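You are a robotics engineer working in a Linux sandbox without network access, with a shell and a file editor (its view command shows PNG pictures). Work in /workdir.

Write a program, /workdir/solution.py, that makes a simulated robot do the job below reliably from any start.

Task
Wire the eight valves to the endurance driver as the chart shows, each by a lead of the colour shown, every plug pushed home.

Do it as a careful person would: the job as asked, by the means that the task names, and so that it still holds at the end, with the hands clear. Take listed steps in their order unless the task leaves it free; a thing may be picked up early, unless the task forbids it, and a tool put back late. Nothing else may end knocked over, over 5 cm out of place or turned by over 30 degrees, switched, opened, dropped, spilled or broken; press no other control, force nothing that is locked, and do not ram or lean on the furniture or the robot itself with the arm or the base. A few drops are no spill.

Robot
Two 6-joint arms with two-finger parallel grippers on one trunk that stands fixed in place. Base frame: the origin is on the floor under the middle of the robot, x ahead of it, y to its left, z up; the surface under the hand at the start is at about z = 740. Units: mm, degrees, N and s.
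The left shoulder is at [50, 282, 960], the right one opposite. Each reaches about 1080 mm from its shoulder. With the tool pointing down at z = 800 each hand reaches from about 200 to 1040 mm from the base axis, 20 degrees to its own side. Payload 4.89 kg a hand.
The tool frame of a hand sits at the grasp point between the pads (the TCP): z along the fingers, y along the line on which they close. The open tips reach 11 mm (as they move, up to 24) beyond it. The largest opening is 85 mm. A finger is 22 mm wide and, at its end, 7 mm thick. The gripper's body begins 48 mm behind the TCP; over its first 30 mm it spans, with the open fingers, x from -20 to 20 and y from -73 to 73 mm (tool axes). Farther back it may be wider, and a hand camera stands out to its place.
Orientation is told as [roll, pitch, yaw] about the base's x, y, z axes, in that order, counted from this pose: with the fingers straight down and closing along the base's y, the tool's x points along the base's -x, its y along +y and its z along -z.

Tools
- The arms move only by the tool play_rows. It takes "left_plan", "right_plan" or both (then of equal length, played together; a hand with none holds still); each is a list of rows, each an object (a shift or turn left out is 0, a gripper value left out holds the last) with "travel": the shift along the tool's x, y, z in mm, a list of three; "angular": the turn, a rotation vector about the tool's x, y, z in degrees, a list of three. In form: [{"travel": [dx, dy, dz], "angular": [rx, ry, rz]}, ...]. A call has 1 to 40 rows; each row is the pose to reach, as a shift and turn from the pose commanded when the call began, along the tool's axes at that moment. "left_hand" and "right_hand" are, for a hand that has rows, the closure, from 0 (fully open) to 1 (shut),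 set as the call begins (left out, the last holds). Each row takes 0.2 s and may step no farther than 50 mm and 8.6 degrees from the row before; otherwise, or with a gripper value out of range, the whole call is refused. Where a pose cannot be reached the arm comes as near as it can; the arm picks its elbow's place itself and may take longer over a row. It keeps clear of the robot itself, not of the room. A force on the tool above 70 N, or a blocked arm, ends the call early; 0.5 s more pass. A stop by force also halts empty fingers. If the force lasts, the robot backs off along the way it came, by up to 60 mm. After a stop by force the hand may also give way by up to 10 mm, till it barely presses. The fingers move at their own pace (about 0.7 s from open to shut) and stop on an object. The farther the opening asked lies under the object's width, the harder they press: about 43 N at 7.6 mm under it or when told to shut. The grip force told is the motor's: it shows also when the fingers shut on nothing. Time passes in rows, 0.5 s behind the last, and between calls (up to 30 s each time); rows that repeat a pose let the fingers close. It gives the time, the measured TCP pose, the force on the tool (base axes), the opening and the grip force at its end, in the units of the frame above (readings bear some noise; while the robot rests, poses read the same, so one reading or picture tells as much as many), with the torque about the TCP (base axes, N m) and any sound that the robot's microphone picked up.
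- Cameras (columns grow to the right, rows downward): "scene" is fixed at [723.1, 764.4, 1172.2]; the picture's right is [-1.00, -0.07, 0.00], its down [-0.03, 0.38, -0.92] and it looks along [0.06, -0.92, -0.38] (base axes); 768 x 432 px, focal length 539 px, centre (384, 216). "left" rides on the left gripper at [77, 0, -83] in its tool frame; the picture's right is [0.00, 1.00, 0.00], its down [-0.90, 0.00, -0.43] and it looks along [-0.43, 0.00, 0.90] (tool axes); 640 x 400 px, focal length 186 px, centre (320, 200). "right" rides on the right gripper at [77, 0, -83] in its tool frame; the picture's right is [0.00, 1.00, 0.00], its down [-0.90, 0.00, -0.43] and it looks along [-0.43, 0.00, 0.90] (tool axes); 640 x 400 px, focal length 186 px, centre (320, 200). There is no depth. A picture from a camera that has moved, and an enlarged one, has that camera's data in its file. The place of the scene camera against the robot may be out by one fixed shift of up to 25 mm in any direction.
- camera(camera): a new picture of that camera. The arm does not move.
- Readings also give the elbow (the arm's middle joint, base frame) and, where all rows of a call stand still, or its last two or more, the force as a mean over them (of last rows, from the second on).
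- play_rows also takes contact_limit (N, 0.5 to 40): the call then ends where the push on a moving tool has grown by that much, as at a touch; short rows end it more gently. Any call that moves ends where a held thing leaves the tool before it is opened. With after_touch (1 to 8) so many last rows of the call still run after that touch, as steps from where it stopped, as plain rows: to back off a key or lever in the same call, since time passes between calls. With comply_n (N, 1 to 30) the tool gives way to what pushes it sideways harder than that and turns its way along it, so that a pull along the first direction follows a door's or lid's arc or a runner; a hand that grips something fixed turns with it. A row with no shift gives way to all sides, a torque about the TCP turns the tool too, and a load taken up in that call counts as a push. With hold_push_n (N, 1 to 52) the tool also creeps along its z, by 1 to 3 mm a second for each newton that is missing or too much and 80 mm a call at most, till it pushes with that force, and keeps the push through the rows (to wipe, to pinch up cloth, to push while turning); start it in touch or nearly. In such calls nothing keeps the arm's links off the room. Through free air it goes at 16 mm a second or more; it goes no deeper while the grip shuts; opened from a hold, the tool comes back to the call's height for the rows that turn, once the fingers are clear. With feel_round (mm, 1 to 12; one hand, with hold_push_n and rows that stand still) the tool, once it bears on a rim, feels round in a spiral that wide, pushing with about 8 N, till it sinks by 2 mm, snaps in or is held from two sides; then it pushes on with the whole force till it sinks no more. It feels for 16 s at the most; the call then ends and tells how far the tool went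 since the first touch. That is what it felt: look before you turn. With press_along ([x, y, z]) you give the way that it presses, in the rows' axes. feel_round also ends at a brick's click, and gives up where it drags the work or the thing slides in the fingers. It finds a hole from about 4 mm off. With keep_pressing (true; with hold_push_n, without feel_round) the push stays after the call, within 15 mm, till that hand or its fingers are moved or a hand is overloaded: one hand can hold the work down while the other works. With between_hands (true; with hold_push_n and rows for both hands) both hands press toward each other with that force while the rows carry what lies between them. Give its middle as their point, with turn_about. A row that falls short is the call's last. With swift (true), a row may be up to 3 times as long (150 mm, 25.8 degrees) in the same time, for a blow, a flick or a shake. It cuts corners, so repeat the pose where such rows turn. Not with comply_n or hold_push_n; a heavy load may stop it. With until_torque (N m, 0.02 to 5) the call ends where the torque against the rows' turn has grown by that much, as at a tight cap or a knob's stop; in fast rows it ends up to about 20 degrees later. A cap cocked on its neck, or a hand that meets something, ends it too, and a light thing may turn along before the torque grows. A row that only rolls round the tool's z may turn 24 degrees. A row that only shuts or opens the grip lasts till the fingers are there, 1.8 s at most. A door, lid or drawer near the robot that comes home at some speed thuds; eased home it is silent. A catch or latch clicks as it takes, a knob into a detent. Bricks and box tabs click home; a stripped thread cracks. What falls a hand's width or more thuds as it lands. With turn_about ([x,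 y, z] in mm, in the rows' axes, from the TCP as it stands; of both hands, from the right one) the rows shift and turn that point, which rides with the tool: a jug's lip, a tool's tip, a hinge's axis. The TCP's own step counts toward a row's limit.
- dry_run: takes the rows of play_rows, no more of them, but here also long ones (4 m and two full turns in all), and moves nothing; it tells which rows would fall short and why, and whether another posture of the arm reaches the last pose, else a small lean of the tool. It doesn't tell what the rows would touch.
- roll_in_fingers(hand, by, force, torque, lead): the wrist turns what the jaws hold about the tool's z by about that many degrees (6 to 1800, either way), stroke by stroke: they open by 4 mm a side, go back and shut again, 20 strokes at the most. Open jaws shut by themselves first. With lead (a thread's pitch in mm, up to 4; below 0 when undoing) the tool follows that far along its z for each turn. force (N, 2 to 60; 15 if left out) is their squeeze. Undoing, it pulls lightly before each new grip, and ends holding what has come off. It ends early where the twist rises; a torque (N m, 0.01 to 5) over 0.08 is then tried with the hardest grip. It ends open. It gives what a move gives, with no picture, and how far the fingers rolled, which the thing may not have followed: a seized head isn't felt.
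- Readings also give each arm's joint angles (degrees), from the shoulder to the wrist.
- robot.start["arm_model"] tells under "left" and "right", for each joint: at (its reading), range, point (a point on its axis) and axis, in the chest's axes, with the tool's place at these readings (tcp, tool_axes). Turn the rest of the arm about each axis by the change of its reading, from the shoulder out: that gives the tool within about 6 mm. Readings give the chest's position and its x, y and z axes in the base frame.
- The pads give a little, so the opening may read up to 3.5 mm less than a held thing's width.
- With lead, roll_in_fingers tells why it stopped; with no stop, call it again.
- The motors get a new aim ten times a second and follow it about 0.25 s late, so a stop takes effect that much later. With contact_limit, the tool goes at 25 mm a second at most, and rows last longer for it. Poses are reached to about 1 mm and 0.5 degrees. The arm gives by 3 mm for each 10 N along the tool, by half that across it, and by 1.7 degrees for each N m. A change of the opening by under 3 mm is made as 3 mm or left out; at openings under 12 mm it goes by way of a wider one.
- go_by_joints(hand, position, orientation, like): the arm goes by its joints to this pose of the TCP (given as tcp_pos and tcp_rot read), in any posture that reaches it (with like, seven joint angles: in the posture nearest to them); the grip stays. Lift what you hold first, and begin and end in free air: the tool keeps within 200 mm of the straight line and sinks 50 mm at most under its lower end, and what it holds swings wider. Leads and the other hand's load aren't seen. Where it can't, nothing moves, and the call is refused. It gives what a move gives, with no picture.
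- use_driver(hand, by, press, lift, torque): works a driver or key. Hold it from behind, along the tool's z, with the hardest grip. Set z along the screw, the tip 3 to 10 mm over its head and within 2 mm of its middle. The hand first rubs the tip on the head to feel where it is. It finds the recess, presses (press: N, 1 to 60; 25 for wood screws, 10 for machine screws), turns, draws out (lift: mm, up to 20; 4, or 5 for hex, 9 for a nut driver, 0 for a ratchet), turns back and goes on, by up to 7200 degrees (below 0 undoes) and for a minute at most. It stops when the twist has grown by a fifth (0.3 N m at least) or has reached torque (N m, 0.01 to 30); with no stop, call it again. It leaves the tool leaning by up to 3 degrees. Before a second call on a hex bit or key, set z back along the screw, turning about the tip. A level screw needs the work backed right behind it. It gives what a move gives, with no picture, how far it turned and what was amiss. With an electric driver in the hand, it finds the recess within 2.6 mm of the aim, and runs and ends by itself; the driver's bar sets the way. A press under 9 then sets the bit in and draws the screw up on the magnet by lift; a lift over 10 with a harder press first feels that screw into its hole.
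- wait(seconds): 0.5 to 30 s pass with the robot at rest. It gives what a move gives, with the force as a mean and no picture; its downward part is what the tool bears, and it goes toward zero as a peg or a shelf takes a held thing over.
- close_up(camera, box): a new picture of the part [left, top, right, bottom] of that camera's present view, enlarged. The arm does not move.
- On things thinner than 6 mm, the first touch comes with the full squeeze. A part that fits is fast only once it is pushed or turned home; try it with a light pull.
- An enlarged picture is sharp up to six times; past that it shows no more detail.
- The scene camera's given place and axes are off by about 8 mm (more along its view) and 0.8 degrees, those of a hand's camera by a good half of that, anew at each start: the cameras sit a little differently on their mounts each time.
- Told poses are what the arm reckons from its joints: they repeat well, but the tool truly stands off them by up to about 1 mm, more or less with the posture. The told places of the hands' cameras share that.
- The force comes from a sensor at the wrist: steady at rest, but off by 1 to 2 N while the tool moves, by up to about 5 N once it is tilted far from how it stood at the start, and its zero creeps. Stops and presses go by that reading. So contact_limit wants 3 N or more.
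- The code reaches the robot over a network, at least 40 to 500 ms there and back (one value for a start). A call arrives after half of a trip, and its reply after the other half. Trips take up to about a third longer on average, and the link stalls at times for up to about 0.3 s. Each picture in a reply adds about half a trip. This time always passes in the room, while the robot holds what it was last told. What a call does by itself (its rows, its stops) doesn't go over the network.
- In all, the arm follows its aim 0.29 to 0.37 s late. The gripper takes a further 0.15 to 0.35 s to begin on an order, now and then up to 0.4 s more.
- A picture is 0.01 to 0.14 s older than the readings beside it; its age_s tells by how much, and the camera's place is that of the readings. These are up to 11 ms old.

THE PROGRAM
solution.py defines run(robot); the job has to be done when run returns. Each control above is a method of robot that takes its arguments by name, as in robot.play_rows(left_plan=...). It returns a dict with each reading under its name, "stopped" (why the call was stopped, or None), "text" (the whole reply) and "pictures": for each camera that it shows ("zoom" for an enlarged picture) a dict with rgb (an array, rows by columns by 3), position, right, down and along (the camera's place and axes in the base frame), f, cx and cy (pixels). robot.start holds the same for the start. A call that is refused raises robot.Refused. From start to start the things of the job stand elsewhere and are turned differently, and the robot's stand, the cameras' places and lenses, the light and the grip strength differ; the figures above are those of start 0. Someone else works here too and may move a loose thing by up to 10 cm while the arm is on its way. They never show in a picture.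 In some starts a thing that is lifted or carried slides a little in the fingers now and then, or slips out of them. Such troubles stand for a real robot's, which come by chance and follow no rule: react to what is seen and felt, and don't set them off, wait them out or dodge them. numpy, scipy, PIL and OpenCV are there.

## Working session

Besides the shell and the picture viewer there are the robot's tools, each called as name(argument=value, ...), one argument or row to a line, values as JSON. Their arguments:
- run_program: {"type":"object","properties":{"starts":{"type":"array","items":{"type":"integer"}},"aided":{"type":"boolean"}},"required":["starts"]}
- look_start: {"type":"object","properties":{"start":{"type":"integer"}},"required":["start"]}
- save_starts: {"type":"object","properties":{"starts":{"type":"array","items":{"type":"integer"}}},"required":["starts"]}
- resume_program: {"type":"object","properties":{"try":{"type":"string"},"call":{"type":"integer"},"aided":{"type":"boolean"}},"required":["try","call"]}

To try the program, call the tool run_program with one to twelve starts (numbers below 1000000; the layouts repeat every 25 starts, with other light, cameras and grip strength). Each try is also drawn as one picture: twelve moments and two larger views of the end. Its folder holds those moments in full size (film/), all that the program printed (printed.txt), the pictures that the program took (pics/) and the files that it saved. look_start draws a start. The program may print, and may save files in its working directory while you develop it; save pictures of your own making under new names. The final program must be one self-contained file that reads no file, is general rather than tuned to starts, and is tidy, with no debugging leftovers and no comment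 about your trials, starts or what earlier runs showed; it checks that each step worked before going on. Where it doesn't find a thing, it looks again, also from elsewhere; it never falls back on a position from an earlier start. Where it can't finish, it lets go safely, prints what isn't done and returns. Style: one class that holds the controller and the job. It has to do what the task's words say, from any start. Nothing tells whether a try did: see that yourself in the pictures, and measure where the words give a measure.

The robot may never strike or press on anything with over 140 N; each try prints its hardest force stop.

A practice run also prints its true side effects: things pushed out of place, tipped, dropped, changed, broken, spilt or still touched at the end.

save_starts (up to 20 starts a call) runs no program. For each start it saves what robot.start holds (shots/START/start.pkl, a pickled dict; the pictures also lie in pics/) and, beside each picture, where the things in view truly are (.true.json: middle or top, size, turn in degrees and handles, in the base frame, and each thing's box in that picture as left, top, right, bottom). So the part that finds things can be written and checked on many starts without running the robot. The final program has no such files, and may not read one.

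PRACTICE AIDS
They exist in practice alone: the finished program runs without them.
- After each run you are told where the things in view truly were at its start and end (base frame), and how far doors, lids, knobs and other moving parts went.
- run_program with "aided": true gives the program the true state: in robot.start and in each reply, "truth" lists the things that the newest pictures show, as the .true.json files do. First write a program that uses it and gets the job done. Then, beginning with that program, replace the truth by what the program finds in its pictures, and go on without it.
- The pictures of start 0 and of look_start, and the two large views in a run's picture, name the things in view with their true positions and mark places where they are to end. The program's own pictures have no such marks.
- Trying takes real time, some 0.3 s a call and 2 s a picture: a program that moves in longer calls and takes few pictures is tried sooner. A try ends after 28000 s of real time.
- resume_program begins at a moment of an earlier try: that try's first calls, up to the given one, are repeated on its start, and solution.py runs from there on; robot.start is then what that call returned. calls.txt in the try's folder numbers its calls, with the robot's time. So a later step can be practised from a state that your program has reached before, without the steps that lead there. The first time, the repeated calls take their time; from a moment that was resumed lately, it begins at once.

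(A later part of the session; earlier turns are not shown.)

```bash
cd /workdir && ls && cat parts && cat mk.sh && wc -l c_*.py && cat c_head.py c_geom.py c_cam.py
```

```text
body.py
c_cam.py
c_chart.py
c_dev.py
c_exp.py
c_geom.py
c_head.py
c_job.py
c_pick.py
c_plug.py
c_rig.py
c_run.py
c_setup.py
devlib.py
kin.py
mk.sh
mont.py
off.py
parts
pics
pk.py
runs
shots
solution.py
start0
t1.py
t10.py
t11.py
t12.py
t13.py
t2.py
t3.py
t4.py
t5.py
t6.py
t7.py
t8.py
t9.py
v
head geom cam rig chart plug setup pick job
#!/bin/sh
cd /workdir; for p in $(cat parts) dev ${1:-run}; do cat c_$p.py; done > solution.py; python -c "import solution"
   83 c_cam.py
   97 c_chart.py
   78 c_dev.py
   17 c_exp.py
  119 c_geom.py
   59 c_head.py
  265 c_job.py
  153 c_pick.py
  184 c_plug.py
  104 c_rig.py
   12 c_run.py
   39 c_setup.py
 1210 total
"""Wires eight valves to the endurance driver as the chart shows.

Each lead is lifted by one end until it hangs free. The two hands then take its
plugs out of the air, tips down, and push them into the charted sockets.
Lengths are in mm, angles in degrees, forces in N.
"""
import cv2
import numpy as np
from scipy.ndimage import map_coordinates
from scipy.optimize import least_squares, linear_sum_assignment
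from scipy.spatial.transform import Rotation

HANDS = ("left", "right")
SIDE = {"left": 1.0, "right": -1.0}
OTHER = {"left": "right", "right": "left"}
COLOURS = ("yellow", "blue")
X, Y, Z = np.eye(3)
TOOL_DOWN = np.diag([-1.0, 1.0, -1.0])
TABLE_HEIGHT = 740.0
FULL_OPENING = 85.0
FINGER_END, FINGER_THICKNESS = 24.0, 7.5
EMPTY = 1.8
HOLD_PITCH, HOLD_PLACE = 55.0, np.array([2.5, 0.0, 15.0])

# The row of sockets from left to right: place along the row and height over the table.
ROW_PLACES = np.array([324, 278, 232, 186, 112, 80, 48, 16,
                       -16, -48, -80, -112, -186, -232, -278, -324.0])
ROW_HEIGHTS = np.array([65.5] * 4 + [52.5] * 8 + [65.5] * 4)
LABEL_DEPTHS = np.array([33.0] * 4 + [27.0] * 8 + [33.0] * 4)
LABEL_HEIGHTS = np.array([84.0] * 4 + [52.5] * 8 + [84.0] * 4)
DRIVER = tuple(range(4, 12))
VALVES = (0, 1, 2, 3, 12, 13, 14, 15)

# A plug along its axis, counted from the middle of its coloured body toward the cord.
PIN_END, COLLAR_END, BODY_FRONT, BODY_REAR, SLEEVE_END = -30.7, -19.6, -10.5, 10.4, 20.4
PIN_RADIUS, BODY_RADIUS, CORD_RADIUS = 4.2, 7.48, 2.1


class Trouble(Exception):
    """A step did not work."""


class Wiring:
    """The controller and the job."""

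    def __init__(self, robot):
        self.robot = robot
        self.start = self.state = robot.start
        self.aim = {hand: self.pose(hand) for hand in HANDS}
        self.mount = {hand: self.told_mount(hand) for hand in HANDS}
        self.mount_error = {hand: np.zeros(6) for hand in HANDS}
        self.table = TABLE_HEIGHT
        self.rig = None
        self.sockets = {}
        self.held = {}
        self.plugged = {}
        self.links = []
        self.missed = []

    # Geometry

    @staticmethod
    def unit(vector):
        vector = np.asarray(vector, float)
        return vector / np.maximum(np.linalg.norm(vector, axis=-1, keepdims=True), 1e-9)

    @staticmethod
    def turn(rotation_vector):
        return Rotation.from_rotvec(rotation_vector, degrees=True).as_matrix()

    @staticmethod
    def turn_of(matrix):
        return Rotation.from_matrix(matrix).as_rotvec(degrees=True)

    def angle(self, first, second):
        return np.degrees(np.arccos(np.clip(self.unit(first) @ self.unit(second), -1, 1)))

    def attitude(self, heading, pitch):
        """Tool axes with the fingers pitched from straight down toward the heading."""
        return self.turn(Z * heading) @ self.turn(-Y * pitch) @ TOOL_DOWN

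    def on_rig(self, back, left, height):
        """A point behind and left of the middle of the socket row, over the table."""
        middle, heading = self.rig
        return np.array([*middle, self.table]) + self.turn(Z * heading) @ [back, left, height]

    def to_rig(self, points):
        middle, heading = self.rig
        return (np.asarray(points) - [*middle, self.table]) @ self.turn(Z * heading)

    def reachable(self, hand, place, axes):
        """Whether the arm takes this pose, elbow bent and last joint within its range."""
        model = self.start["arm_model"][hand]
        base, shoulder, _, elbow, knuckle, wrist, flange = np.array(model["point"])
        hinge, spindle = np.array(model["axis"])[[1, 5]]
        span = sum(np.linalg.norm(np.cross(link, hinge))
                   for link in (elbow - shoulder, knuckle - elbow))
        reach = (place - axes[:, 2] * np.linalg.norm(np.cross(model["tcp"] - wrist, spindle))
                 - base - self.start["chest position"])
        swing = (np.arctan2(reach[1], reach[0])
                 + np.arcsin((base - wrist) @ hinge / np.hypot(*reach[:2])))
        hinge = np.array([-np.sin(swing), np.cos(swing), 0])
        link = np.cross(axes[:, 2], hinge)
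        if np.linalg.norm(link) < 0.3:
            return False
        reach = reach - self.unit(link) * abs((flange - wrist) @ spindle)
        return (np.linalg.norm(np.cross(reach, hinge)) < span - 15
                and self.angle(link, -axes[:, 0]) < 168)

    # Motion

    def pose(self, hand):
        turn = Rotation.from_euler("xyz", self.state[hand + "_tcp_rot"], degrees=True)
        return np.array(self.state[hand + "_tcp_pos"], float), turn.as_matrix() @ TOOL_DOWN

    def force(self, hand):
        return np.array(self.state[hand + "_force"], float)

    def opening(self, hand):
        return self.state[hand + "_width"]

    def play(self, poses, openings=None, **options):
        """Plays one row for each pose, given in the base frame."""
        for hand, track in poses.items():
            place, axes = self.aim[hand]
            options[hand + "_plan"] = [{"travel": ((point - place) @ axes).tolist(),
                                        "angular": self.turn_of(axes.T @ frame).tolist()}
                                       for point, frame in track]
        for hand, opening in (openings or {}).items():
            options[hand + "_hand"] = 1 - opening / FULL_OPENING
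        self.state = self.robot.play_rows(**options)
        stopped = bool(self.state["stopped"])
        for hand, track in poses.items():
            self.aim[hand] = self.pose(hand) if stopped or "hold_push_n" in options else track[-1]
        if any(self.opening(hand) < EMPTY for hand in self.held):
            raise Trouble("the lead slipped out of the fingers")
        return not stopped

    def glide(self, paths, speed=200.0, ramp=0.4, rest=0, openings=None, **options):
        """Moves the hands through their waypoints together, smoothed over the ramp's time."""
        legs = max(len(path) for path in paths.values())
        ways = {hand: np.array([[*place, *self.turn_of(self.aim[hand][1].T @ axes)]
                                for place, axes in [self.aim[hand], *path]
                                + path[-1:] * (legs - len(path))])
                for hand, path in paths.items()}
        steps = np.diff(list(ways.values()), axis=1)
        times = np.cumsum([0, *np.maximum(np.linalg.norm(steps[..., :3], axis=2) / speed,
                                          np.linalg.norm(steps[..., 3:], axis=2) / 42).max(0)])
        count, window = max(1, int(np.ceil(times[-1] / 0.2))), max(1, round(ramp / 0.2))
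        moments = np.arange(2 - window, count + window + rest) * times[-1] / count
        tracks = {}
        for hand, way in ways.items():
            rows = np.array([np.convolve(np.interp(moments, times, values),
                                         np.ones(window) / window, "valid") for values in way.T]).T
            tracks[hand] = [(row[:3], self.aim[hand][1] @ self.turn(row[3:])) for row in rows]
        return all(self.play({hand: track[row:row + 40] for hand, track in tracks.items()},
                             openings, **options) for row in range(0, len(rows), 40))

    def travel(self, paths, **options):
        """Moves through free air and makes sure that the hands arrive."""
        for _ in range(3):
            if not self.glide(paths, **options):
                raise Trouble("the arm was stopped on its way: " + str(self.state["stopped"]))
            paths = {hand: path[-1:] for hand, path in paths.items() if not self.arrived(hand)}
            if not paths:
                return
            options["openings"] = None
            self.aim.update({hand: self.pose(hand) for hand in paths})
        raise Trouble("the arm does not reach its goal")

    def arrived(self, hand):
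        (place, axes), (goal, frame) = self.pose(hand), self.aim[hand]
        return (np.linalg.norm(place - goal) < 3.5
                and np.linalg.norm(self.turn_of(axes.T @ frame)) < 2)

    def grip(self, hand, opening):
        self.play({hand: [self.aim[hand]]}, {hand: opening})

    # Cameras

    def told_mount(self, hand):
        picture = self.start["pictures"][hand]
        place, axes = self.pose(hand)
        frame = np.stack([picture[key] for key in ("right", "down", "along")], 1)
        return (picture["position"] - place) @ axes, axes.T @ frame

    def remounted(self, view, error):
        """The view with the camera shifted and turned on its mount."""
        return dict(view, place=view["place"] + view["axes"] @ error[:3],
                    axes=view["axes"] @ self.turn(error[3:]))

    def view_of(self, hand, picture):
        view = {"rgb": picture["rgb"].astype(np.float32), "f": picture["f"],
                "centre": np.array([picture["cx"], picture["cy"]]) - 0.5,
                "place": np.array(picture["position"], float),
                "axes": np.stack([picture[key] for key in ("right", "down", "along")], 1)}
        return self.remounted(view, self.mount_error[hand])

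    def view_in_tool(self, hand):
        """The hand's camera in the frame of its tool."""
        view = self.view_of(hand, self.start["pictures"][hand])
        view["place"], view["axes"] = self.mount[hand]
        return self.remounted(view, self.mount_error[hand])

    def look(self, hand):
        return self.view_of(hand, self.robot.camera(camera=hand)["pictures"][hand])

    def look_at(self, hand, point, radius):
        """An enlarged picture of a ball about the point."""
        place, axes = self.pose(hand)
        camera = self.view_in_tool(hand)
        local = (point - place) @ axes
        depth = max((local - camera["place"]) @ camera["axes"][:, 2], 30)
        return self.enlarge(hand, self.project(camera, local), camera["f"] * radius / depth)

    def enlarge(self, hand, pixel, half_height):
        size = np.array(self.start["pictures"][hand]["rgb"].shape[1::-1])
        half = size / 2 * np.clip(2 * half_height / size[1], 1 / 6, 0.98)
        middle = np.clip(pixel, half, size - half)
        box = np.round([*(middle - half), *(middle + half)]).astype(int).tolist()
        return self.view_of(hand, self.robot.close_up(camera=hand, box=box)["pictures"]["zoom"])

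    @staticmethod
    def project(view, points):
        local = (np.asarray(points) - view["place"]) @ view["axes"]
        return view["centre"] + view["f"] * local[..., :2] / np.maximum(local[..., 2:], 1.0)

    @staticmethod
    def in_picture(view, pixels):
        return np.all((pixels >= 1) & (pixels <= np.array(view["rgb"].shape[1::-1]) - 2), axis=-1)

    @staticmethod
    def sample(image, pixels):
        return map_coordinates(image, [pixels[..., 1], pixels[..., 0]], order=1, mode="nearest")

    def flatten(self, view, image, middle, first, second):
        """The image on a plane through the middle; first and second are its rows and columns."""
        pixels = self.project(view, middle + first[:, None] + second[None]).astype(np.float32)
        return cv2.remap(image, pixels[..., 0], pixels[..., 1], cv2.INTER_CUBIC)

    @staticmethod
    def grey(view):
        if "grey" not in view:
            view["grey"] = view["rgb"].mean(2)
        return view["grey"]

    @staticmethod
    def tint(view, colour):
        """How strongly each pixel has the colour: 0 for grey, about 0.7 for a lead."""
        if colour not in view:
            red, green, blue = cv2.split(cv2.GaussianBlur(view["rgb"], (0, 0), 0.6))
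            if colour == "yellow":
                view[colour] = (np.minimum(red, 1.35 * green) - blue) / (red + 12)
            else:
                view[colour] = (blue - np.maximum(red, 0.6 * green)) / (blue + 12)
        return view[colour]

    def coloured(self, view, colour):
        """Near 1 where a pixel has the colour of a lead, 0 elsewhere."""
        return np.clip((self.tint(view, colour) - 0.25) / 0.22, 0, 1)
```

```bash
cd /workdir && cat c_rig.py c_chart.py c_setup.py
```

```text
    # The sockets

    def spot_rig(self, views):
        """The middle and heading of the socket row, and how many of its white labels show."""
        step = 2.0
        depths, widths = np.arange(450, 1000, step), np.arange(-700, 700, step)
        marks = {}
        for height in np.unique(LABEL_HEIGHTS):
            marks[height] = np.zeros((len(depths), len(widths)), np.float32)
            for view in views:
                plan = np.log(20 + np.maximum(0, self.flatten(
                    view, view["rgb"].min(2), Z * (self.table + height),
                    depths[:, None] * X, widths[:, None] * Y)))
                sides = [np.roll(cv2.blur(plan, size), shift, axis)
                         for axis, size in enumerate([(7, 2), (2, 7)]) for shift in (-6, 6)]
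                contrast = cv2.blur(plan, (7, 7)) - np.max(sides, 0)
                marks[height] = np.maximum(marks[height], np.clip(4 * contrast - 0.2, 0, 1))
            marks[height] = cv2.blur(cv2.dilate(marks[height], np.ones((3, 3))), (3, 3))
        best = (-1.0, None, None)
        for heading in np.arange(-15.0, 15.1, 0.5):
            offsets = np.stack([LABEL_DEPTHS, ROW_PLACES], 1) @ self.turn(Z * heading)[:2, :2].T
            count = sum(np.roll(marks[height], -np.round(offset / step).astype(int), (0, 1))
                        for height, offset in zip(LABEL_HEIGHTS, offsets))
            row, column = np.unravel_index(count.argmax(), count.shape)
            if count[row, column] > best[0]:
                best = (count[row, column], np.array([depths[row], widths[column]]), heading)
        return best

    def ring_middle(self, view, guess, reach):
        """The middle of the concentric rings of a socket near the guess, or None."""
        step, radius = 0.25, 10.5
        grid = np.arange(-radius - reach, radius + reach + step / 2, step)
        corners = guess + (radius + 2) * np.array([X + Y, X - Y, Y - X, -X - Y])
        if not self.in_picture(view, self.project(view, corners)).all():
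            return None
        patch = self.flatten(view, self.grey(view), guess, grid[:, None] * X, grid[:, None] * Y)
        patch = np.log(np.maximum(patch, 0) + 20)
        slope = cv2.Sobel(patch, cv2.CV_32F, 0, 1) + 1j * cv2.Sobel(patch, cv2.CV_32F, 1, 0)
        strength = np.abs(slope) + 1e-6
        near = np.arange(-radius, radius + step / 2, step)
        spoke = near[:, None] + 1j * near[None] + 1e-6
        weight = ((np.abs(spoke) > 3) & (np.abs(spoke) < radius)) / np.abs(spoke)

        def spread(field, kernel):
            return cv2.matchTemplate(field.astype(np.float32), kernel.astype(np.float32),
                                     cv2.TM_CCORR)

        field, kernel = slope ** 2 / strength, weight * (spoke / np.abs(spoke)) ** 2
        radial = spread(field.real, kernel.real) + spread(field.imag, kernel.imag)
        row, column = np.unravel_index(radial.argmax(), radial.shape)
        if (min(row, column) < 1 or max(row, column) > len(radial) - 2
                or radial[row, column] < 0.7 * spread(strength, weight)[row, column]):
            return None
        shift = np.array([row + self.crest(radial[row - 1:row + 2, column]),
                          column + self.crest(radial[row, column - 1:column + 2])])
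        return guess + [*(shift * step - reach), 0]

    @staticmethod
    def crest(three):
        """Where a parabola through three values peaks, from the middle one."""
        bend = np.minimum(three[0] - 2 * three[1] + three[2], -1e-9)
        return np.clip(0.5 * (three[0] - three[2]) / bend, -1, 1)

    def socket_row(self, values):
        """The sockets for a row's x, y, z and heading, and a shift of each valve bank."""
        points = np.stack([np.zeros(16), ROW_PLACES, ROW_HEIGHTS], 1)
        points[:4] += values[4:7]
        points[12:] += values[7:10]
        return values[:3] + points @ self.turn(Z * values[3]).T

    def calibrate(self, hand, views):
        """Fits the camera's seat on its mount and the sockets to the uncorrected views."""
        middle, heading = self.rig
        start = np.array([*middle, self.table, heading] + [0.0] * 12)
        leeway = np.array([20, 20, 10, 3] + [1] * 6 + [5] * 3 + [0.7] * 3)
        values, sights = start, []

        def misfit(trial):
            sockets = self.socket_row(trial)
            moved = [self.remounted(view, trial[10:]) for view in views]
            errors = [self.project(moved[number], sockets[socket]) - pixel
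                      for number, socket, pixel in sights]
            return np.concatenate([*errors, 0.2 * (trial - start) / leeway])

        for reach in (13, 8, 3):
            sights = []
            for number, view in enumerate(views):
                moved = self.remounted(view, values[10:])
                for socket, guess in enumerate(self.socket_row(values)):
                    found = self.ring_middle(moved, guess, reach)
                    if found is not None:
                        sights.append((number, socket, self.project(moved, found)))
            if len(sights) < 8:
                return False
            fit = least_squares(misfit, values, loss="cauchy", f_scale=max(0.3, reach / 6))
            values = fit.x
        good = np.linalg.norm(fit.fun[:2 * len(sights)].reshape(-1, 2), axis=1) < 0.8
        counts = np.bincount([sight[0] for sight, ok in zip(sights, good) if ok])
        self.note(f"{hand}: {good.sum()}/{len(good)} {counts} {values.round(2)}")
        if good.sum() < 24 or (counts >= 3).sum() < 4:
            return False
        self.mount_error[hand], self.sockets[hand] = values[10:], self.socket_row(values)
        return True

    # The chart

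    def chart_bars(self, view):
        """The coloured bars on white: colour, left end and right end. The picture is upside down."""
        light = view["rgb"].min(2)
        bars = []
        for colour in COLOURS:
            count, parts = cv2.connectedComponents((self.tint(view, colour) > 0.4).astype(np.uint8))
            for part in np.flatnonzero(np.bincount(parts.ravel())[1:] > 50) + 1:
                pixels = np.argwhere(parts == part)[:, ::-1]
                middle = pixels.mean(0)
                variances, ways = np.linalg.eigh(np.cov(pixels.T))
                width, length = np.sqrt(12 * variances)
                way = ways[:, 1] * np.sign(ways[0, 1])
                beside = np.array([middle + along * length * way + across * width * ways[:, 0]
                                   for along in (-0.4, 0.4) for across in (-1.3, 1.3)])
                if (4 < length / width < 16 and len(pixels) > 0.85 * width * length and way[0] > 0.8
                        and np.median(self.sample(light, beside)) > 1.5 * light[parts == part].mean()):
                    bars.append((colour, middle + way * length / 2, middle - way * length / 2))
        return bars

    @staticmethod
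    def glyph_shape(ink):
        """The ink scaled to fill a square, as a vector of length one."""
        left, top, width, height = cv2.boundingRect(ink.astype(np.uint8))
        shape = cv2.resize(ink[top:top + height, left:left + width].astype(np.float32), (20, 20),
                           interpolation=cv2.INTER_AREA)
        shape = cv2.GaussianBlur(shape, (0, 0), 1.0).ravel()
        return (shape - shape.mean()) / (np.linalg.norm(shape - shape.mean()) + 1e-9)

    def glyph_at(self, view, middle, rightward, downward):
        """The shape of the dark sign in a parallelogram of the picture."""
        grid = np.linspace(-0.5, 0.5, 64)
        patch = self.sample(view["rgb"].max(2),
                            middle + grid[:, None, None] * downward + grid[:, None] * rightward)
        _, parts = cv2.connectedComponents(
            (patch < np.mean(np.percentile(patch, (3, 80)))).astype(np.uint8))
        inner = np.bincount(parts[14:50, 14:50].ravel(), minlength=2)
        return self.glyph_shape(parts == 1 + inner[1:].argmax())

    def read_signs(self, shapes, signs):
        """Which of the signs each shape is, each used once, or None if one fits badly."""
        models = []
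        for sign in signs:
            ink = np.zeros((120, 120), np.uint8)
            cv2.putText(ink, sign, (20, 100), cv2.FONT_HERSHEY_SIMPLEX, 3.5, 1, 13)
            if sign == "1":
                cv2.line(ink, (40, 100), (76, 100), 1, 11)
            models.append(self.glyph_shape(ink))
        likeness = np.array(shapes) @ np.array(models).T
        rows, choice = linear_sum_assignment(likeness, maximize=True)
        self.likeness = likeness
        return choice if likeness[rows, choice].min() > 0.5 else None

    def links_in(self, view):
        """The chart's rows as driver socket, valve socket and colour, or None."""
        bars = self.chart_bars(view)
        ends = np.array([bar[1:] for bar in bars]).reshape(-1, 2, 2)
        lengths = np.linalg.norm(ends[:, 0] - ends[:, 1], axis=1)
        gaps = np.linalg.norm(ends[:, None] - ends, axis=3).max(2) + 1e6 * np.eye(len(bars))
        rows = [row for row in range(len(bars)) if gaps[row].min() < 0.9 * lengths[row]]
        if len(rows) != len(DRIVER):
            return None
        shapes = [[], []]
        for row in rows:
            rightward = ends[row, 1] - ends[row, 0]
            for side, outward in enumerate((-1, 1)):
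                downward = ends[gaps[row].argmin(), side] - ends[row, side]
                shapes[side].append(self.glyph_at(
                    view, ends[row, side] + 0.22 * outward * rightward, 0.56 * rightward,
                    -1.15 * np.sign(downward[1]) * downward))
        channels = self.read_signs(shapes[0], "12345678")
        self.l0 = self.likeness
        valves = self.read_signs(shapes[1], "ABCDEFGH")
        if channels is None or valves is None:
            return None
        return sorted((DRIVER[channel], VALVES[valve], bars[row][0])
                      for channel, valve, row in zip(channels, valves, rows))

    def read_chart(self):
        """Reads the chart until two pictures agree."""
        readings = []
        for back, aside, height, radius in ((90, 140, 330, 200), (40, 170, 380, 260),
                                            (110, 200, 300, 300), (60, 140, 430, 400)):
            self.travel(self.both(back, aside, height, -12, 62))
            for hand in HANDS:
                view = self.look_at(hand, self.on_rig(440, 0, 240), radius)
                links = self.links_in(view)
                self.show(view, [])
                self.note(f"chart {links}")
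                if links and links in readings:
                    self.links = sorted(links, key=lambda link: abs(ROW_PLACES[link[0]]
                                                                    - ROW_PLACES[link[1]]))
                    return
                readings.append(links)
        raise Trouble("the chart cannot be read")

    # Getting ready

    def both(self, back, aside, height, heading, pitch):
        """Mirrored poses for the two hands, placed on the rig."""
        return {hand: [(self.on_rig(back, SIDE[hand] * aside, height),
                        self.attitude(self.rig[1] + SIDE[hand] * heading, pitch))]
                for hand in HANDS}

    def find_rig(self):
        for ahead, height in ((740, 300), (660, 360), (820, 260)):
            self.travel({hand: [(np.array([ahead, SIDE[hand] * 180, self.table + height]),
                                 self.attitude(0, 0))] for hand in HANDS},
                        openings=dict.fromkeys(HANDS, 0))
            count, middle, heading = self.spot_rig([self.look(hand) for hand in HANDS])
            self.note(f"rig {count:.1f} {middle} {heading}")
            if count > 12:
                self.rig = middle, heading
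                return
        raise Trouble("the driver and the valves are not in sight")

    def measure_sockets(self):
        views = {hand: [] for hand in HANDS}
        for poses in (((40, 170, 160, 45, -10), (80, 160, 160, 0, -15), (40, 240, 160, -45, -10),
                       (20, 190, 160, 0, 35), (-10, 110, 170, 0, 55)),
                      ((40, 130, 200, 20, 0), (30, 230, 190, -20, 10), (20, 270, 150, 0, 25))):
            for pose in poses:
                self.travel(self.both(*pose), rest=1)
                for hand in HANDS:
                    if hand not in self.sockets:
                        views[hand].append(self.look(hand))
            if all([hand in self.sockets or self.calibrate(hand, views[hand]) for hand in HANDS]):
                break
        else:
            raise Trouble("the sockets cannot be measured")
        row = np.mean(list(self.sockets.values()), 0)
        along = row[0] - row[-1]
        self.table = np.mean(row[:, 2] - ROW_HEIGHTS)
        self.rig = row[:, :2].mean(0), np.degrees(np.arctan2(-along[0], along[1]))
```

```bash
cd /workdir && cat c_plug.py c_pick.py
```

```text
    # The plugs

    def plug_scores(self, view, colour, middles, axes):
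        """How much the picture looks like a plug at each pose; 1 is a perfect match."""
        sight = view["place"] - middles
        facing = self.unit(sight - axes * np.sum(sight * axes, -1, keepdims=True))
        aside = np.cross(axes, facing)
        mask = self.coloured(view, colour)

        def mean(marks, radius):
            along, across = np.array(marks, float).T
            height = np.sqrt(np.maximum(radius ** 2 - across ** 2, 0))
            pixels = self.project(view, middles[:, None] + along[:, None] * axes[:, None]
                                  + across[:, None] * aside[:, None]
                                  + height[:, None] * facing[:, None])
            return (self.sample(mask, pixels) * self.in_picture(view, pixels)).mean(1)

        body = mean([(s, t) for s in (-8.5, 0, 8) for t in (-5.5, 0, 5.5)], BODY_RADIUS)
        sleeve = mean([(16, 0), (20, 0), (24, 0)], 2)
        collar = mean([(s, t) for s in (-13, -17) for t in (-4, 0, 4)], BODY_RADIUS)
        flanks = mean([(s, t) for s in (-7, 0, 7) for t in (-10, 10)]
                      + [(17, -6.5), (17, 6.5)], 0)
        return 0.75 * body + 0.25 * sleeve - 0.6 * collar - 0.45 * flanks

    def best_poses(self, view, colour, middles, axes, least=0.5, apart=11.0):
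        """The distinct plugs among all pairs of the given places and directions, best first."""
        thick = cv2.blur(self.coloured(view, colour), (3, 3))
        pixels = self.project(view, middles)
        middles = middles[(self.sample(thick, pixels) > 0.6) & self.in_picture(view, pixels)]
        if not len(middles):
            return []
        scores = np.array([self.plug_scores(view, colour, middles, np.tile(axis, (len(middles), 1)))
                           for axis in axes])
        choice, scores = scores.argmax(0), scores.max(0)
        rays = self.unit(middles - view["place"])
        found = []
        while scores.max() > least:
            best = scores.argmax()
            found.append({"middle": middles[best], "axis": axes[choice[best]],
                          "colour": colour, "score": scores[best]})
            for along in (0, 8, 16):
                point = middles[best] + along * axes[choice[best]] - view["place"]
                scores[np.linalg.norm(np.cross(rays, point), axis=1) < apart] = 0
        return found

    def outline(self, eye, middle, axis, gripped):
        """Points of the plug's edges seen from the eye: along, radius, bearing, kind, outward.

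        Kind 1 marks an edge of the coloured part. Outward is 0 on a side, and on a rim
        the way along the axis in which the colour ends.
        """
        ahead = (eye - middle) @ axis
        distance = np.linalg.norm(np.cross(eye - middle, axis))
        marks = []

        def sides(places, radii, kind):
            for place, radius in zip(places, np.broadcast_to(radii, len(places))):
                bearing = np.arccos(radius / distance)
                marks.extend((place, radius, way * bearing, kind, 0) for way in (-1, 1))

        def rim(place, radius, offsets, kind, outward):
            far = (ahead - place) * outward > 0 and place != BODY_FRONT
            marks.extend((place, radius, way * np.arcsin(offset / radius) + np.pi * far, kind,
                          outward) for offset in offsets for way in (-1, 1))

        sides(np.linspace(PIN_END + 1.5, COLLAR_END - 3, 7), PIN_RADIUS, 0)
        sides(np.linspace(COLLAR_END + 1, BODY_FRONT - (3 if gripped else 1), 7), BODY_RADIUS, 0)
        sides(np.linspace(BODY_REAR + 4, SLEEVE_END - 1, 4), np.linspace(3.9, 3.15, 4), 1)
        if not gripped:
            sides(np.linspace(BODY_FRONT + 1, BODY_REAR - 2, 12), BODY_RADIUS, 1)
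        rim(PIN_END, 3.3, np.linspace(0.3, 2.4, 4), 0, -1)
        rim(COLLAR_END, 7.0, np.linspace(4.9, 6.1, 4), 0, -1)
        rim(BODY_FRONT, BODY_RADIUS, np.linspace(0.3, 6.1 if gripped else 7.0, 10), 1, -1)
        rim(BODY_REAR, 6.8, np.linspace(5.0, 5.9, 3), 1, 1)
        return np.array(marks)

    def outline_points(self, eye, middle, axis, marks, shift=0.0):
        facing = self.unit(eye - middle - axis * ((eye - middle) @ axis))
        along, radius, bearing, _, outward = marks.T[:, :, None]
        radius = radius + shift * (outward == 0)
        return (middle + (along + shift * outward) * axis
                + radius * (np.cos(bearing) * facing + np.sin(bearing) * np.cross(axis, facing)))

    def fit_plug(self, view, plug, prior, gripped=False, reaches=(3.0, 2.0, 1.2, 0.7, 0.5)):
        """Refines a plug's pose on its edges. prior(middle, axis) adds weighted misfits."""
        eye, middle, axis = view["place"], plug["middle"], plug["axis"]
        channels = cv2.split(cv2.GaussianBlur(view["rgb"], (0, 0), 0.7))
        tint = self.tint(view, plug["colour"])
        for reach in reaches:
            scale = view["f"] / ((middle - eye) @ view["axes"][:, 2])
            marks = self.outline(eye, middle, axis, gripped)
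            pixels = self.project(view, self.outline_points(eye, middle, axis, marks))
            normals = self.unit(
                self.project(view, self.outline_points(eye, middle, axis, marks, 0.5)) - pixels)
            steps = np.arange(-np.ceil(reach * scale) - 2, np.ceil(reach * scale) + 2.1, 0.5)
            lines = pixels[:, None] + steps[:, None] * normals[:, None]
            painted = marks[:, 3] > 0
            colours = np.array([self.sample(channel, lines) for channel in channels])
            edge = (np.linalg.norm(colours[..., :-4] - colours[..., 4:], axis=0)
                    / (8 + 0.2 * colours.mean((0, 2))[:, None]))
            if reach > 1:
                tints = self.sample(tint, lines[painted])
                edge[painted] = (tints[:, :-4] - tints[:, 4:]) / 0.15
            steps = steps[2:-2]
            peak = 1 + (edge * np.exp(-0.7 * (steps / steps[-1]) ** 2))[:, 1:-1].argmax(1)
            three = np.take_along_axis(edge, peak[:, None] + [-1, 0, 1], 1).T
            offset = steps[peak] + 0.5 * self.crest(three)
            weight = np.clip(three[1] * 1.5 - 0.3, 0, 1) * self.in_picture(view, pixels)
            weight *= np.where(painted, 1.0, 0.7 if reach < 1.5 else 0.25)
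            edges = pixels + offset[:, None] * normals
            first = self.unit(np.cross(axis, eye - middle))
            second = np.cross(axis, first)

            def moved(change):
                return middle + change[:3], self.unit(
                    axis + (change[3] * first + change[4] * second) / 20)

            def misfit(change):
                pose = moved(change)
                gaps = np.sum((self.project(view, self.outline_points(eye, *pose, marks)) - edges)
                              * normals, 1) / scale
                soft = max(reach / 4, 0.5 / scale)
                gaps = np.sign(gaps) * soft * np.sqrt(np.log1p((gaps / soft) ** 2))
                return np.concatenate([weight * gaps / 0.3, prior(*pose)])

            middle, axis = moved(least_squares(misfit, np.zeros(5), max_nfev=15).x)
        agree = (np.abs(offset) < max(0.35 * scale, 1.0)) & (weight > 0.2)
        support = np.mean(np.minimum(edge[:, len(steps) // 2], 1.5))
        return dict(plug, middle=middle, axis=axis, fit=agree.mean(), support=support)

    def lying_plugs(self, view, corner, size, step=2.5):
        """The plugs that lie on the table within a rectangle."""
        grid = np.mgrid[0:size[0]:step, 0:size[1]:step].reshape(2, -1).T + corner
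        middles = np.column_stack([grid, np.full(len(grid), self.table + 7)])
        headings = np.radians(np.arange(0, 360, 10))
        axes = np.stack([np.cos(headings), np.sin(headings), 0 * headings], 1)
        return [plug for colour in COLOURS
                for plug in self.best_poses(view, colour, middles, axes, 0.62)]

    def fit_lying(self, view, plug):
        return self.fit_plug(view, plug, lambda middle, axis: [(middle[2] - self.table - 7.3) / 1.0,
                                                               axis[2] / 0.08])

    def hanging_plug(self, view, colour, guess, spread):
        """The plug that hangs tip down within the spread of the guess, or None."""
        ray = self.unit(guess - view["place"])
        aside = self.unit(np.cross(Z, ray))
        frame = np.array([ray, aside, np.cross(ray, aside)])
        step = max(1.5, spread / 30)
        grid = np.mgrid[-spread:spread + 1:max(8, spread / 4), -spread:spread:step,
                        -spread:spread:step].reshape(3, -1).T
        axes = self.unit([Z + lean * aside for lean in np.linspace(-0.6, 0.6, 9)])

        def prior(middle, axis):
            return [*(middle - guess) / spread, *axis[:2] / 0.3]

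        fits = [self.fit_plug(view, plug, prior)
                for plug in self.best_poses(view, colour, guess + grid @ frame, axes)[:3]]
        fits = [plug for plug in fits if plug["fit"] > 0.45]
        return max(fits, key=lambda plug: plug["fit"], default=None)

    def gripped_plug(self, view, guess):
        """The pose of the plug between the pads; the view is in the frame of the tool."""
        middle, axis = guess["middle"] * [1, 0, 1], self.unit(guess["axis"] * [1, 0, 1])
        sight = self.unit(middle - view["place"])
        shifts = np.arange(-14, 14.1, 1.0)[:, None] * self.unit(np.cross(sight, Y))
        found = self.best_poses(view, guess["colour"], middle + shifts, axis[None], 0.35)
        if not found:
            return None

        def prior(middle, axis):
            return [middle[1] / 0.7, axis[1] / 0.05]

        def best_of(plug, changes, reaches):
            return max((self.fit_plug(view, dict(plug, axis=self.turn(Y * lean) @ plug["axis"],
                                                 middle=plug["middle"] + depth * sight),
                                      prior, True, reaches) for lean, depth in changes),
                       key=lambda fitted: fitted["support"])

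        plug = best_of(found[0], [(0, 0), (-12, 0), (12, 0), (0, -7), (0, 7)], (3.0, 2.0, 1.2, 0.7))
        plug = best_of(plug, [(lean, depth) for lean in (-4, 0, 4) for depth in (-3, 0, 3)],
                       (0.5, 0.3, 0.3))
        return plug if plug["fit"] > 0.5 else None

    # Picking a lead off the table

    def cord_spots(self, view, plugs, corner, size):
        """The places within a rectangle of the table where a cord shows."""
        grid = np.mgrid[0:size[0]:1.0, 0:size[1]:1.0].reshape(2, -1).T + corner
        points = np.column_stack([grid, np.full(len(grid), self.table + 3)])
        pixels = self.project(view, points)
        paint = np.maximum(*[self.sample(self.coloured(view, colour), pixels)
                             for colour in COLOURS])
        points = points[(paint > 0.5) & self.in_picture(view, pixels)]
        for plug in plugs:
            for along, radius in ((-8, 10.5), (-2, 10.5), (4, 10.5), (10, 10), (16, 6.5), (21, 5)):
                sight = plug["middle"] + along * plug["axis"] - view["place"]
                rays = self.unit(points - view["place"])
                points = points[np.linalg.norm(np.cross(rays, sight), axis=1) > radius]
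        return points

    def cord_of(self, view, plug):
        """Follows the cord from its plug: length from the plug's middle, place and direction."""
        way = self.unit(plug["axis"] * [1, 1, 0])
        point = plug["middle"] + SLEEVE_END * plug["axis"]
        bends = self.turn(np.arange(-30, 31, 3)[:, None] * Z)
        track = [point]
        for height in (6, 5, 4, 3, 2.5, 2.5, 2.5, 2.5, 2.5):
            ahead = point + 9 * bends @ way
            ahead[:, 2] = self.table + height
            paint = self.sample(self.coloured(view, plug["colour"]), self.project(view, ahead))
            if paint.max() < 0.5 or paint.mean() > 0.75:
                break
            point = paint @ ahead / paint.sum()
            way = self.unit((point - track[-1]) * [1, 1, 0])
            track.append(point)
        return [(SLEEVE_END + 9 * step, track[step],
                 self.unit((track[step + 1] - track[step - 1]) * [1, 1, 0]))
                for step in range(2, len(track) - 1)]

    def outline_on_table(self, plug):
        lengths = np.linspace(PIN_END, SLEEVE_END, 18)
        radii = np.interp(lengths, [COLLAR_END - 3, COLLAR_END, BODY_REAR, BODY_REAR + 3],
                          [PIN_RADIUS, BODY_RADIUS, BODY_RADIUS, PIN_RADIUS])
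        return np.concatenate([plug["middle"] + np.outer(lengths, plug["axis"])
                               + np.outer(way * radii, np.cross(Z, plug["axis"]))
                               for way in (-1, 0, 1)])

    def holds_in(self, view, corner, size, step):
        """The places on the plugs and cords in a rectangle, with the room on each side."""
        plugs = [self.fit_lying(view, plug) for plug in self.lying_plugs(view, corner, size, step)]
        spots = self.cord_spots(view, plugs, corner - 40, np.add(size, 80))
        self.show(view, plugs)
        holds = []
        for plug in plugs:
            way = self.unit(plug["axis"] * [1, 1, 0])
            places = [(along, plug["middle"] + along * way, way) for along in (0, -7, 5)]
            others = [self.outline_on_table(other) for other in plugs if other is not plug]
            for along, point, way in places + self.cord_of(view, plug):
                radius = BODY_RADIUS if along < BODY_REAR else CORD_RADIUS
                frame = np.array([way, np.cross(Z, way)]).T
                cords = (spots - point) @ frame
                near = np.concatenate([cords[np.abs(cords[:, 1]) > 4.5],
                                       *[(other - point) @ frame for other in others]])
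                near = near[np.abs(near[:, 0]) < 13, 1]
                room = [np.min(side * near[side * near > 0], initial=40) - radius
                        for side in (-1, 1)]
                holds.append({"plug": plug, "along": along, "point": point, "way": way,
                              "radius": radius, "room": np.array(room)})
        return holds

    def plan_pick(self, hand, hold):
        """The most upright grip on the hold with its cost, or None if it is out of reach."""
        gaps = np.clip((hold["room"] - FINGER_THICKNESS) / 2, 1.5, 5.5)
        point = hold["point"] + np.cross(Z, hold["way"]) * (gaps[1] - gaps[0]) / 2
        bearing = np.degrees(np.arctan2(hold["way"][1], hold["way"][0]))
        heading = (bearing + 90) % 180 - 90
        back = self.to_rig(point)[0]
        on_cord = hold["radius"] == CORD_RADIUS
        by_rig = back - 100 * np.cos(np.radians(heading)) < 45
        for pitch in (-15, -10, -5, 0, -20) if by_rig else (0, 5, -5, 10, -10, 15, 20, 25):
            axes = self.attitude(heading, pitch)
            tip = np.array([*point[:2], self.table + 0.8 + 11 * abs(np.sin(np.radians(pitch)))])
            place = tip - FINGER_END * axes[:, 2]
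            if all(self.reachable(hand, place + Z * up, axes) for up in (0, 70)):
                cost = (5 * max(0, 15 - hold["room"].min()) + (0.3 + 1.5 * on_cord) * abs(pitch)
                        + 0.1 * abs(bearing) + 0.05 * back - 0.02 * SIDE[hand] * point[1]
                        + 0.2 * abs(hold["along"]) + 10 * on_cord
                        + 40 * max(0, 0.9 - hold["plug"]["score"])
                        + sum(25 for miss in self.missed if np.linalg.norm(miss - point) < 12))
                return dict(hold, hand=hand, cost=cost, place=place, axes=axes, heading=heading,
                            pitch=pitch, opening=2 * hold["radius"] + gaps.sum())
        return None

    def best_pick(self, holds, hands):
        wanted = {link[2] for link in self.links}
        plans = [self.plan_pick(hand, hold) for hold in holds for hand in hands
                 if hold["plug"]["colour"] in wanted]
        return min(filter(None, plans), key=lambda plan: plan["cost"], default=None)

    def survey(self):
        """Looks over the table, from several places if need be, for the lead to take next."""
        for back, aside, height, width in ((150, 230, 320, 520), (130, 330, 380, 720),
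                                           (190, 130, 260, 400)):
            self.travel(self.both(back, aside, height, 0, 10), openings=dict.fromkeys(HANDS, 0))
            holds = []
            for hand in HANDS:
                view = self.look_at(hand, self.on_rig(220, SIDE[hand] * aside, 0), 0.42 * width)
                corner = self.on_rig(52, (SIDE[hand] - 1) / 2 * width - 20, 0)[:2]
                holds += self.holds_in(view, corner, [340, width + 40], 2.5)
            plan = self.best_pick(holds, HANDS)
            if plan:
                return plan
        raise Trouble("no free lead is within reach")

    def pick(self):
        """Takes one end of a lead and lifts it until the lead hangs free."""
        plan = self.survey()
        hand, other = plan["hand"], OTHER[plan["hand"]]
        self.note("survey " + self.brief_plan(plan))
        aside = max(330, 330 - SIDE[hand] * self.to_rig(plan["place"])[1])
        self.travel({hand: [(plan["place"] + 230 * Z, self.attitude(plan["heading"], plan["pitch"] + 20)),
                            (plan["place"] + 60 * Z, plan["axes"])],
                     other: [(self.on_rig(30, SIDE[other] * aside, 370), self.attitude(0, 20))]},
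                    openings={hand: 60}, rest=1)
        middle = (plan["point"] + plan["plug"]["middle"]) / 2
        holds = self.holds_in(self.look_at(hand, middle, 75), middle[:2] - 70, [140, 140], 2.0)
        self.missed.append(plan["point"])
        self.missed, missed = self.missed[:-1], self.missed
        plan = self.best_pick([hold for hold in holds
                               if np.linalg.norm(hold["point"] - plan["point"]) < 25], [hand])
        self.missed = missed
        if plan is None:
            raise Trouble("the lead is no longer there")
        self.note("hover " + self.brief_plan(plan))
        place, axes = plan["place"], plan["axes"]
        self.travel({hand: [(place + 45 * Z, axes)]}, openings={hand: plan["opening"]}, rest=2)
        self.travel({hand: [(place + 18 * Z, axes)]}, speed=70)
        self.glide({hand: [(place, axes)]}, speed=25, ramp=0.2, contact_limit=8)
        self.note(f"down {self.pose(hand)[0] - place} {self.state['stopped']}")
        if self.pose(hand)[0][2] > place[2] + 3:
            raise Trouble("a finger landed on something")
        self.grip(hand, 0)
        self.note(f"width {self.opening(hand)}")
        if not max(EMPTY, 2 * plan["radius"] - 4) < self.opening(hand) < 2 * plan["radius"] + 1.5:
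            self.grip(hand, plan["opening"] + 2)
            raise Trouble("the fingers did not close on the lead alone")
        self.missed = []
        colour = plan["plug"]["colour"]
        self.links.insert(0, self.links.pop([link[2] for link in self.links].index(colour)))
        self.held[hand] = {"colour": colour, "middle": (plan["point"] - place) @ axes,
                           "axis": plan["way"] @ axes, "along": plan["along"], "ready": False}
        self.travel({hand: [(place + 100 * Z, axes),
                            (place + 400 * Z, self.attitude(plan["heading"], plan["pitch"] + 45))]},
                    speed=120, ramp=1.2)
        self.snap("lifted")
```

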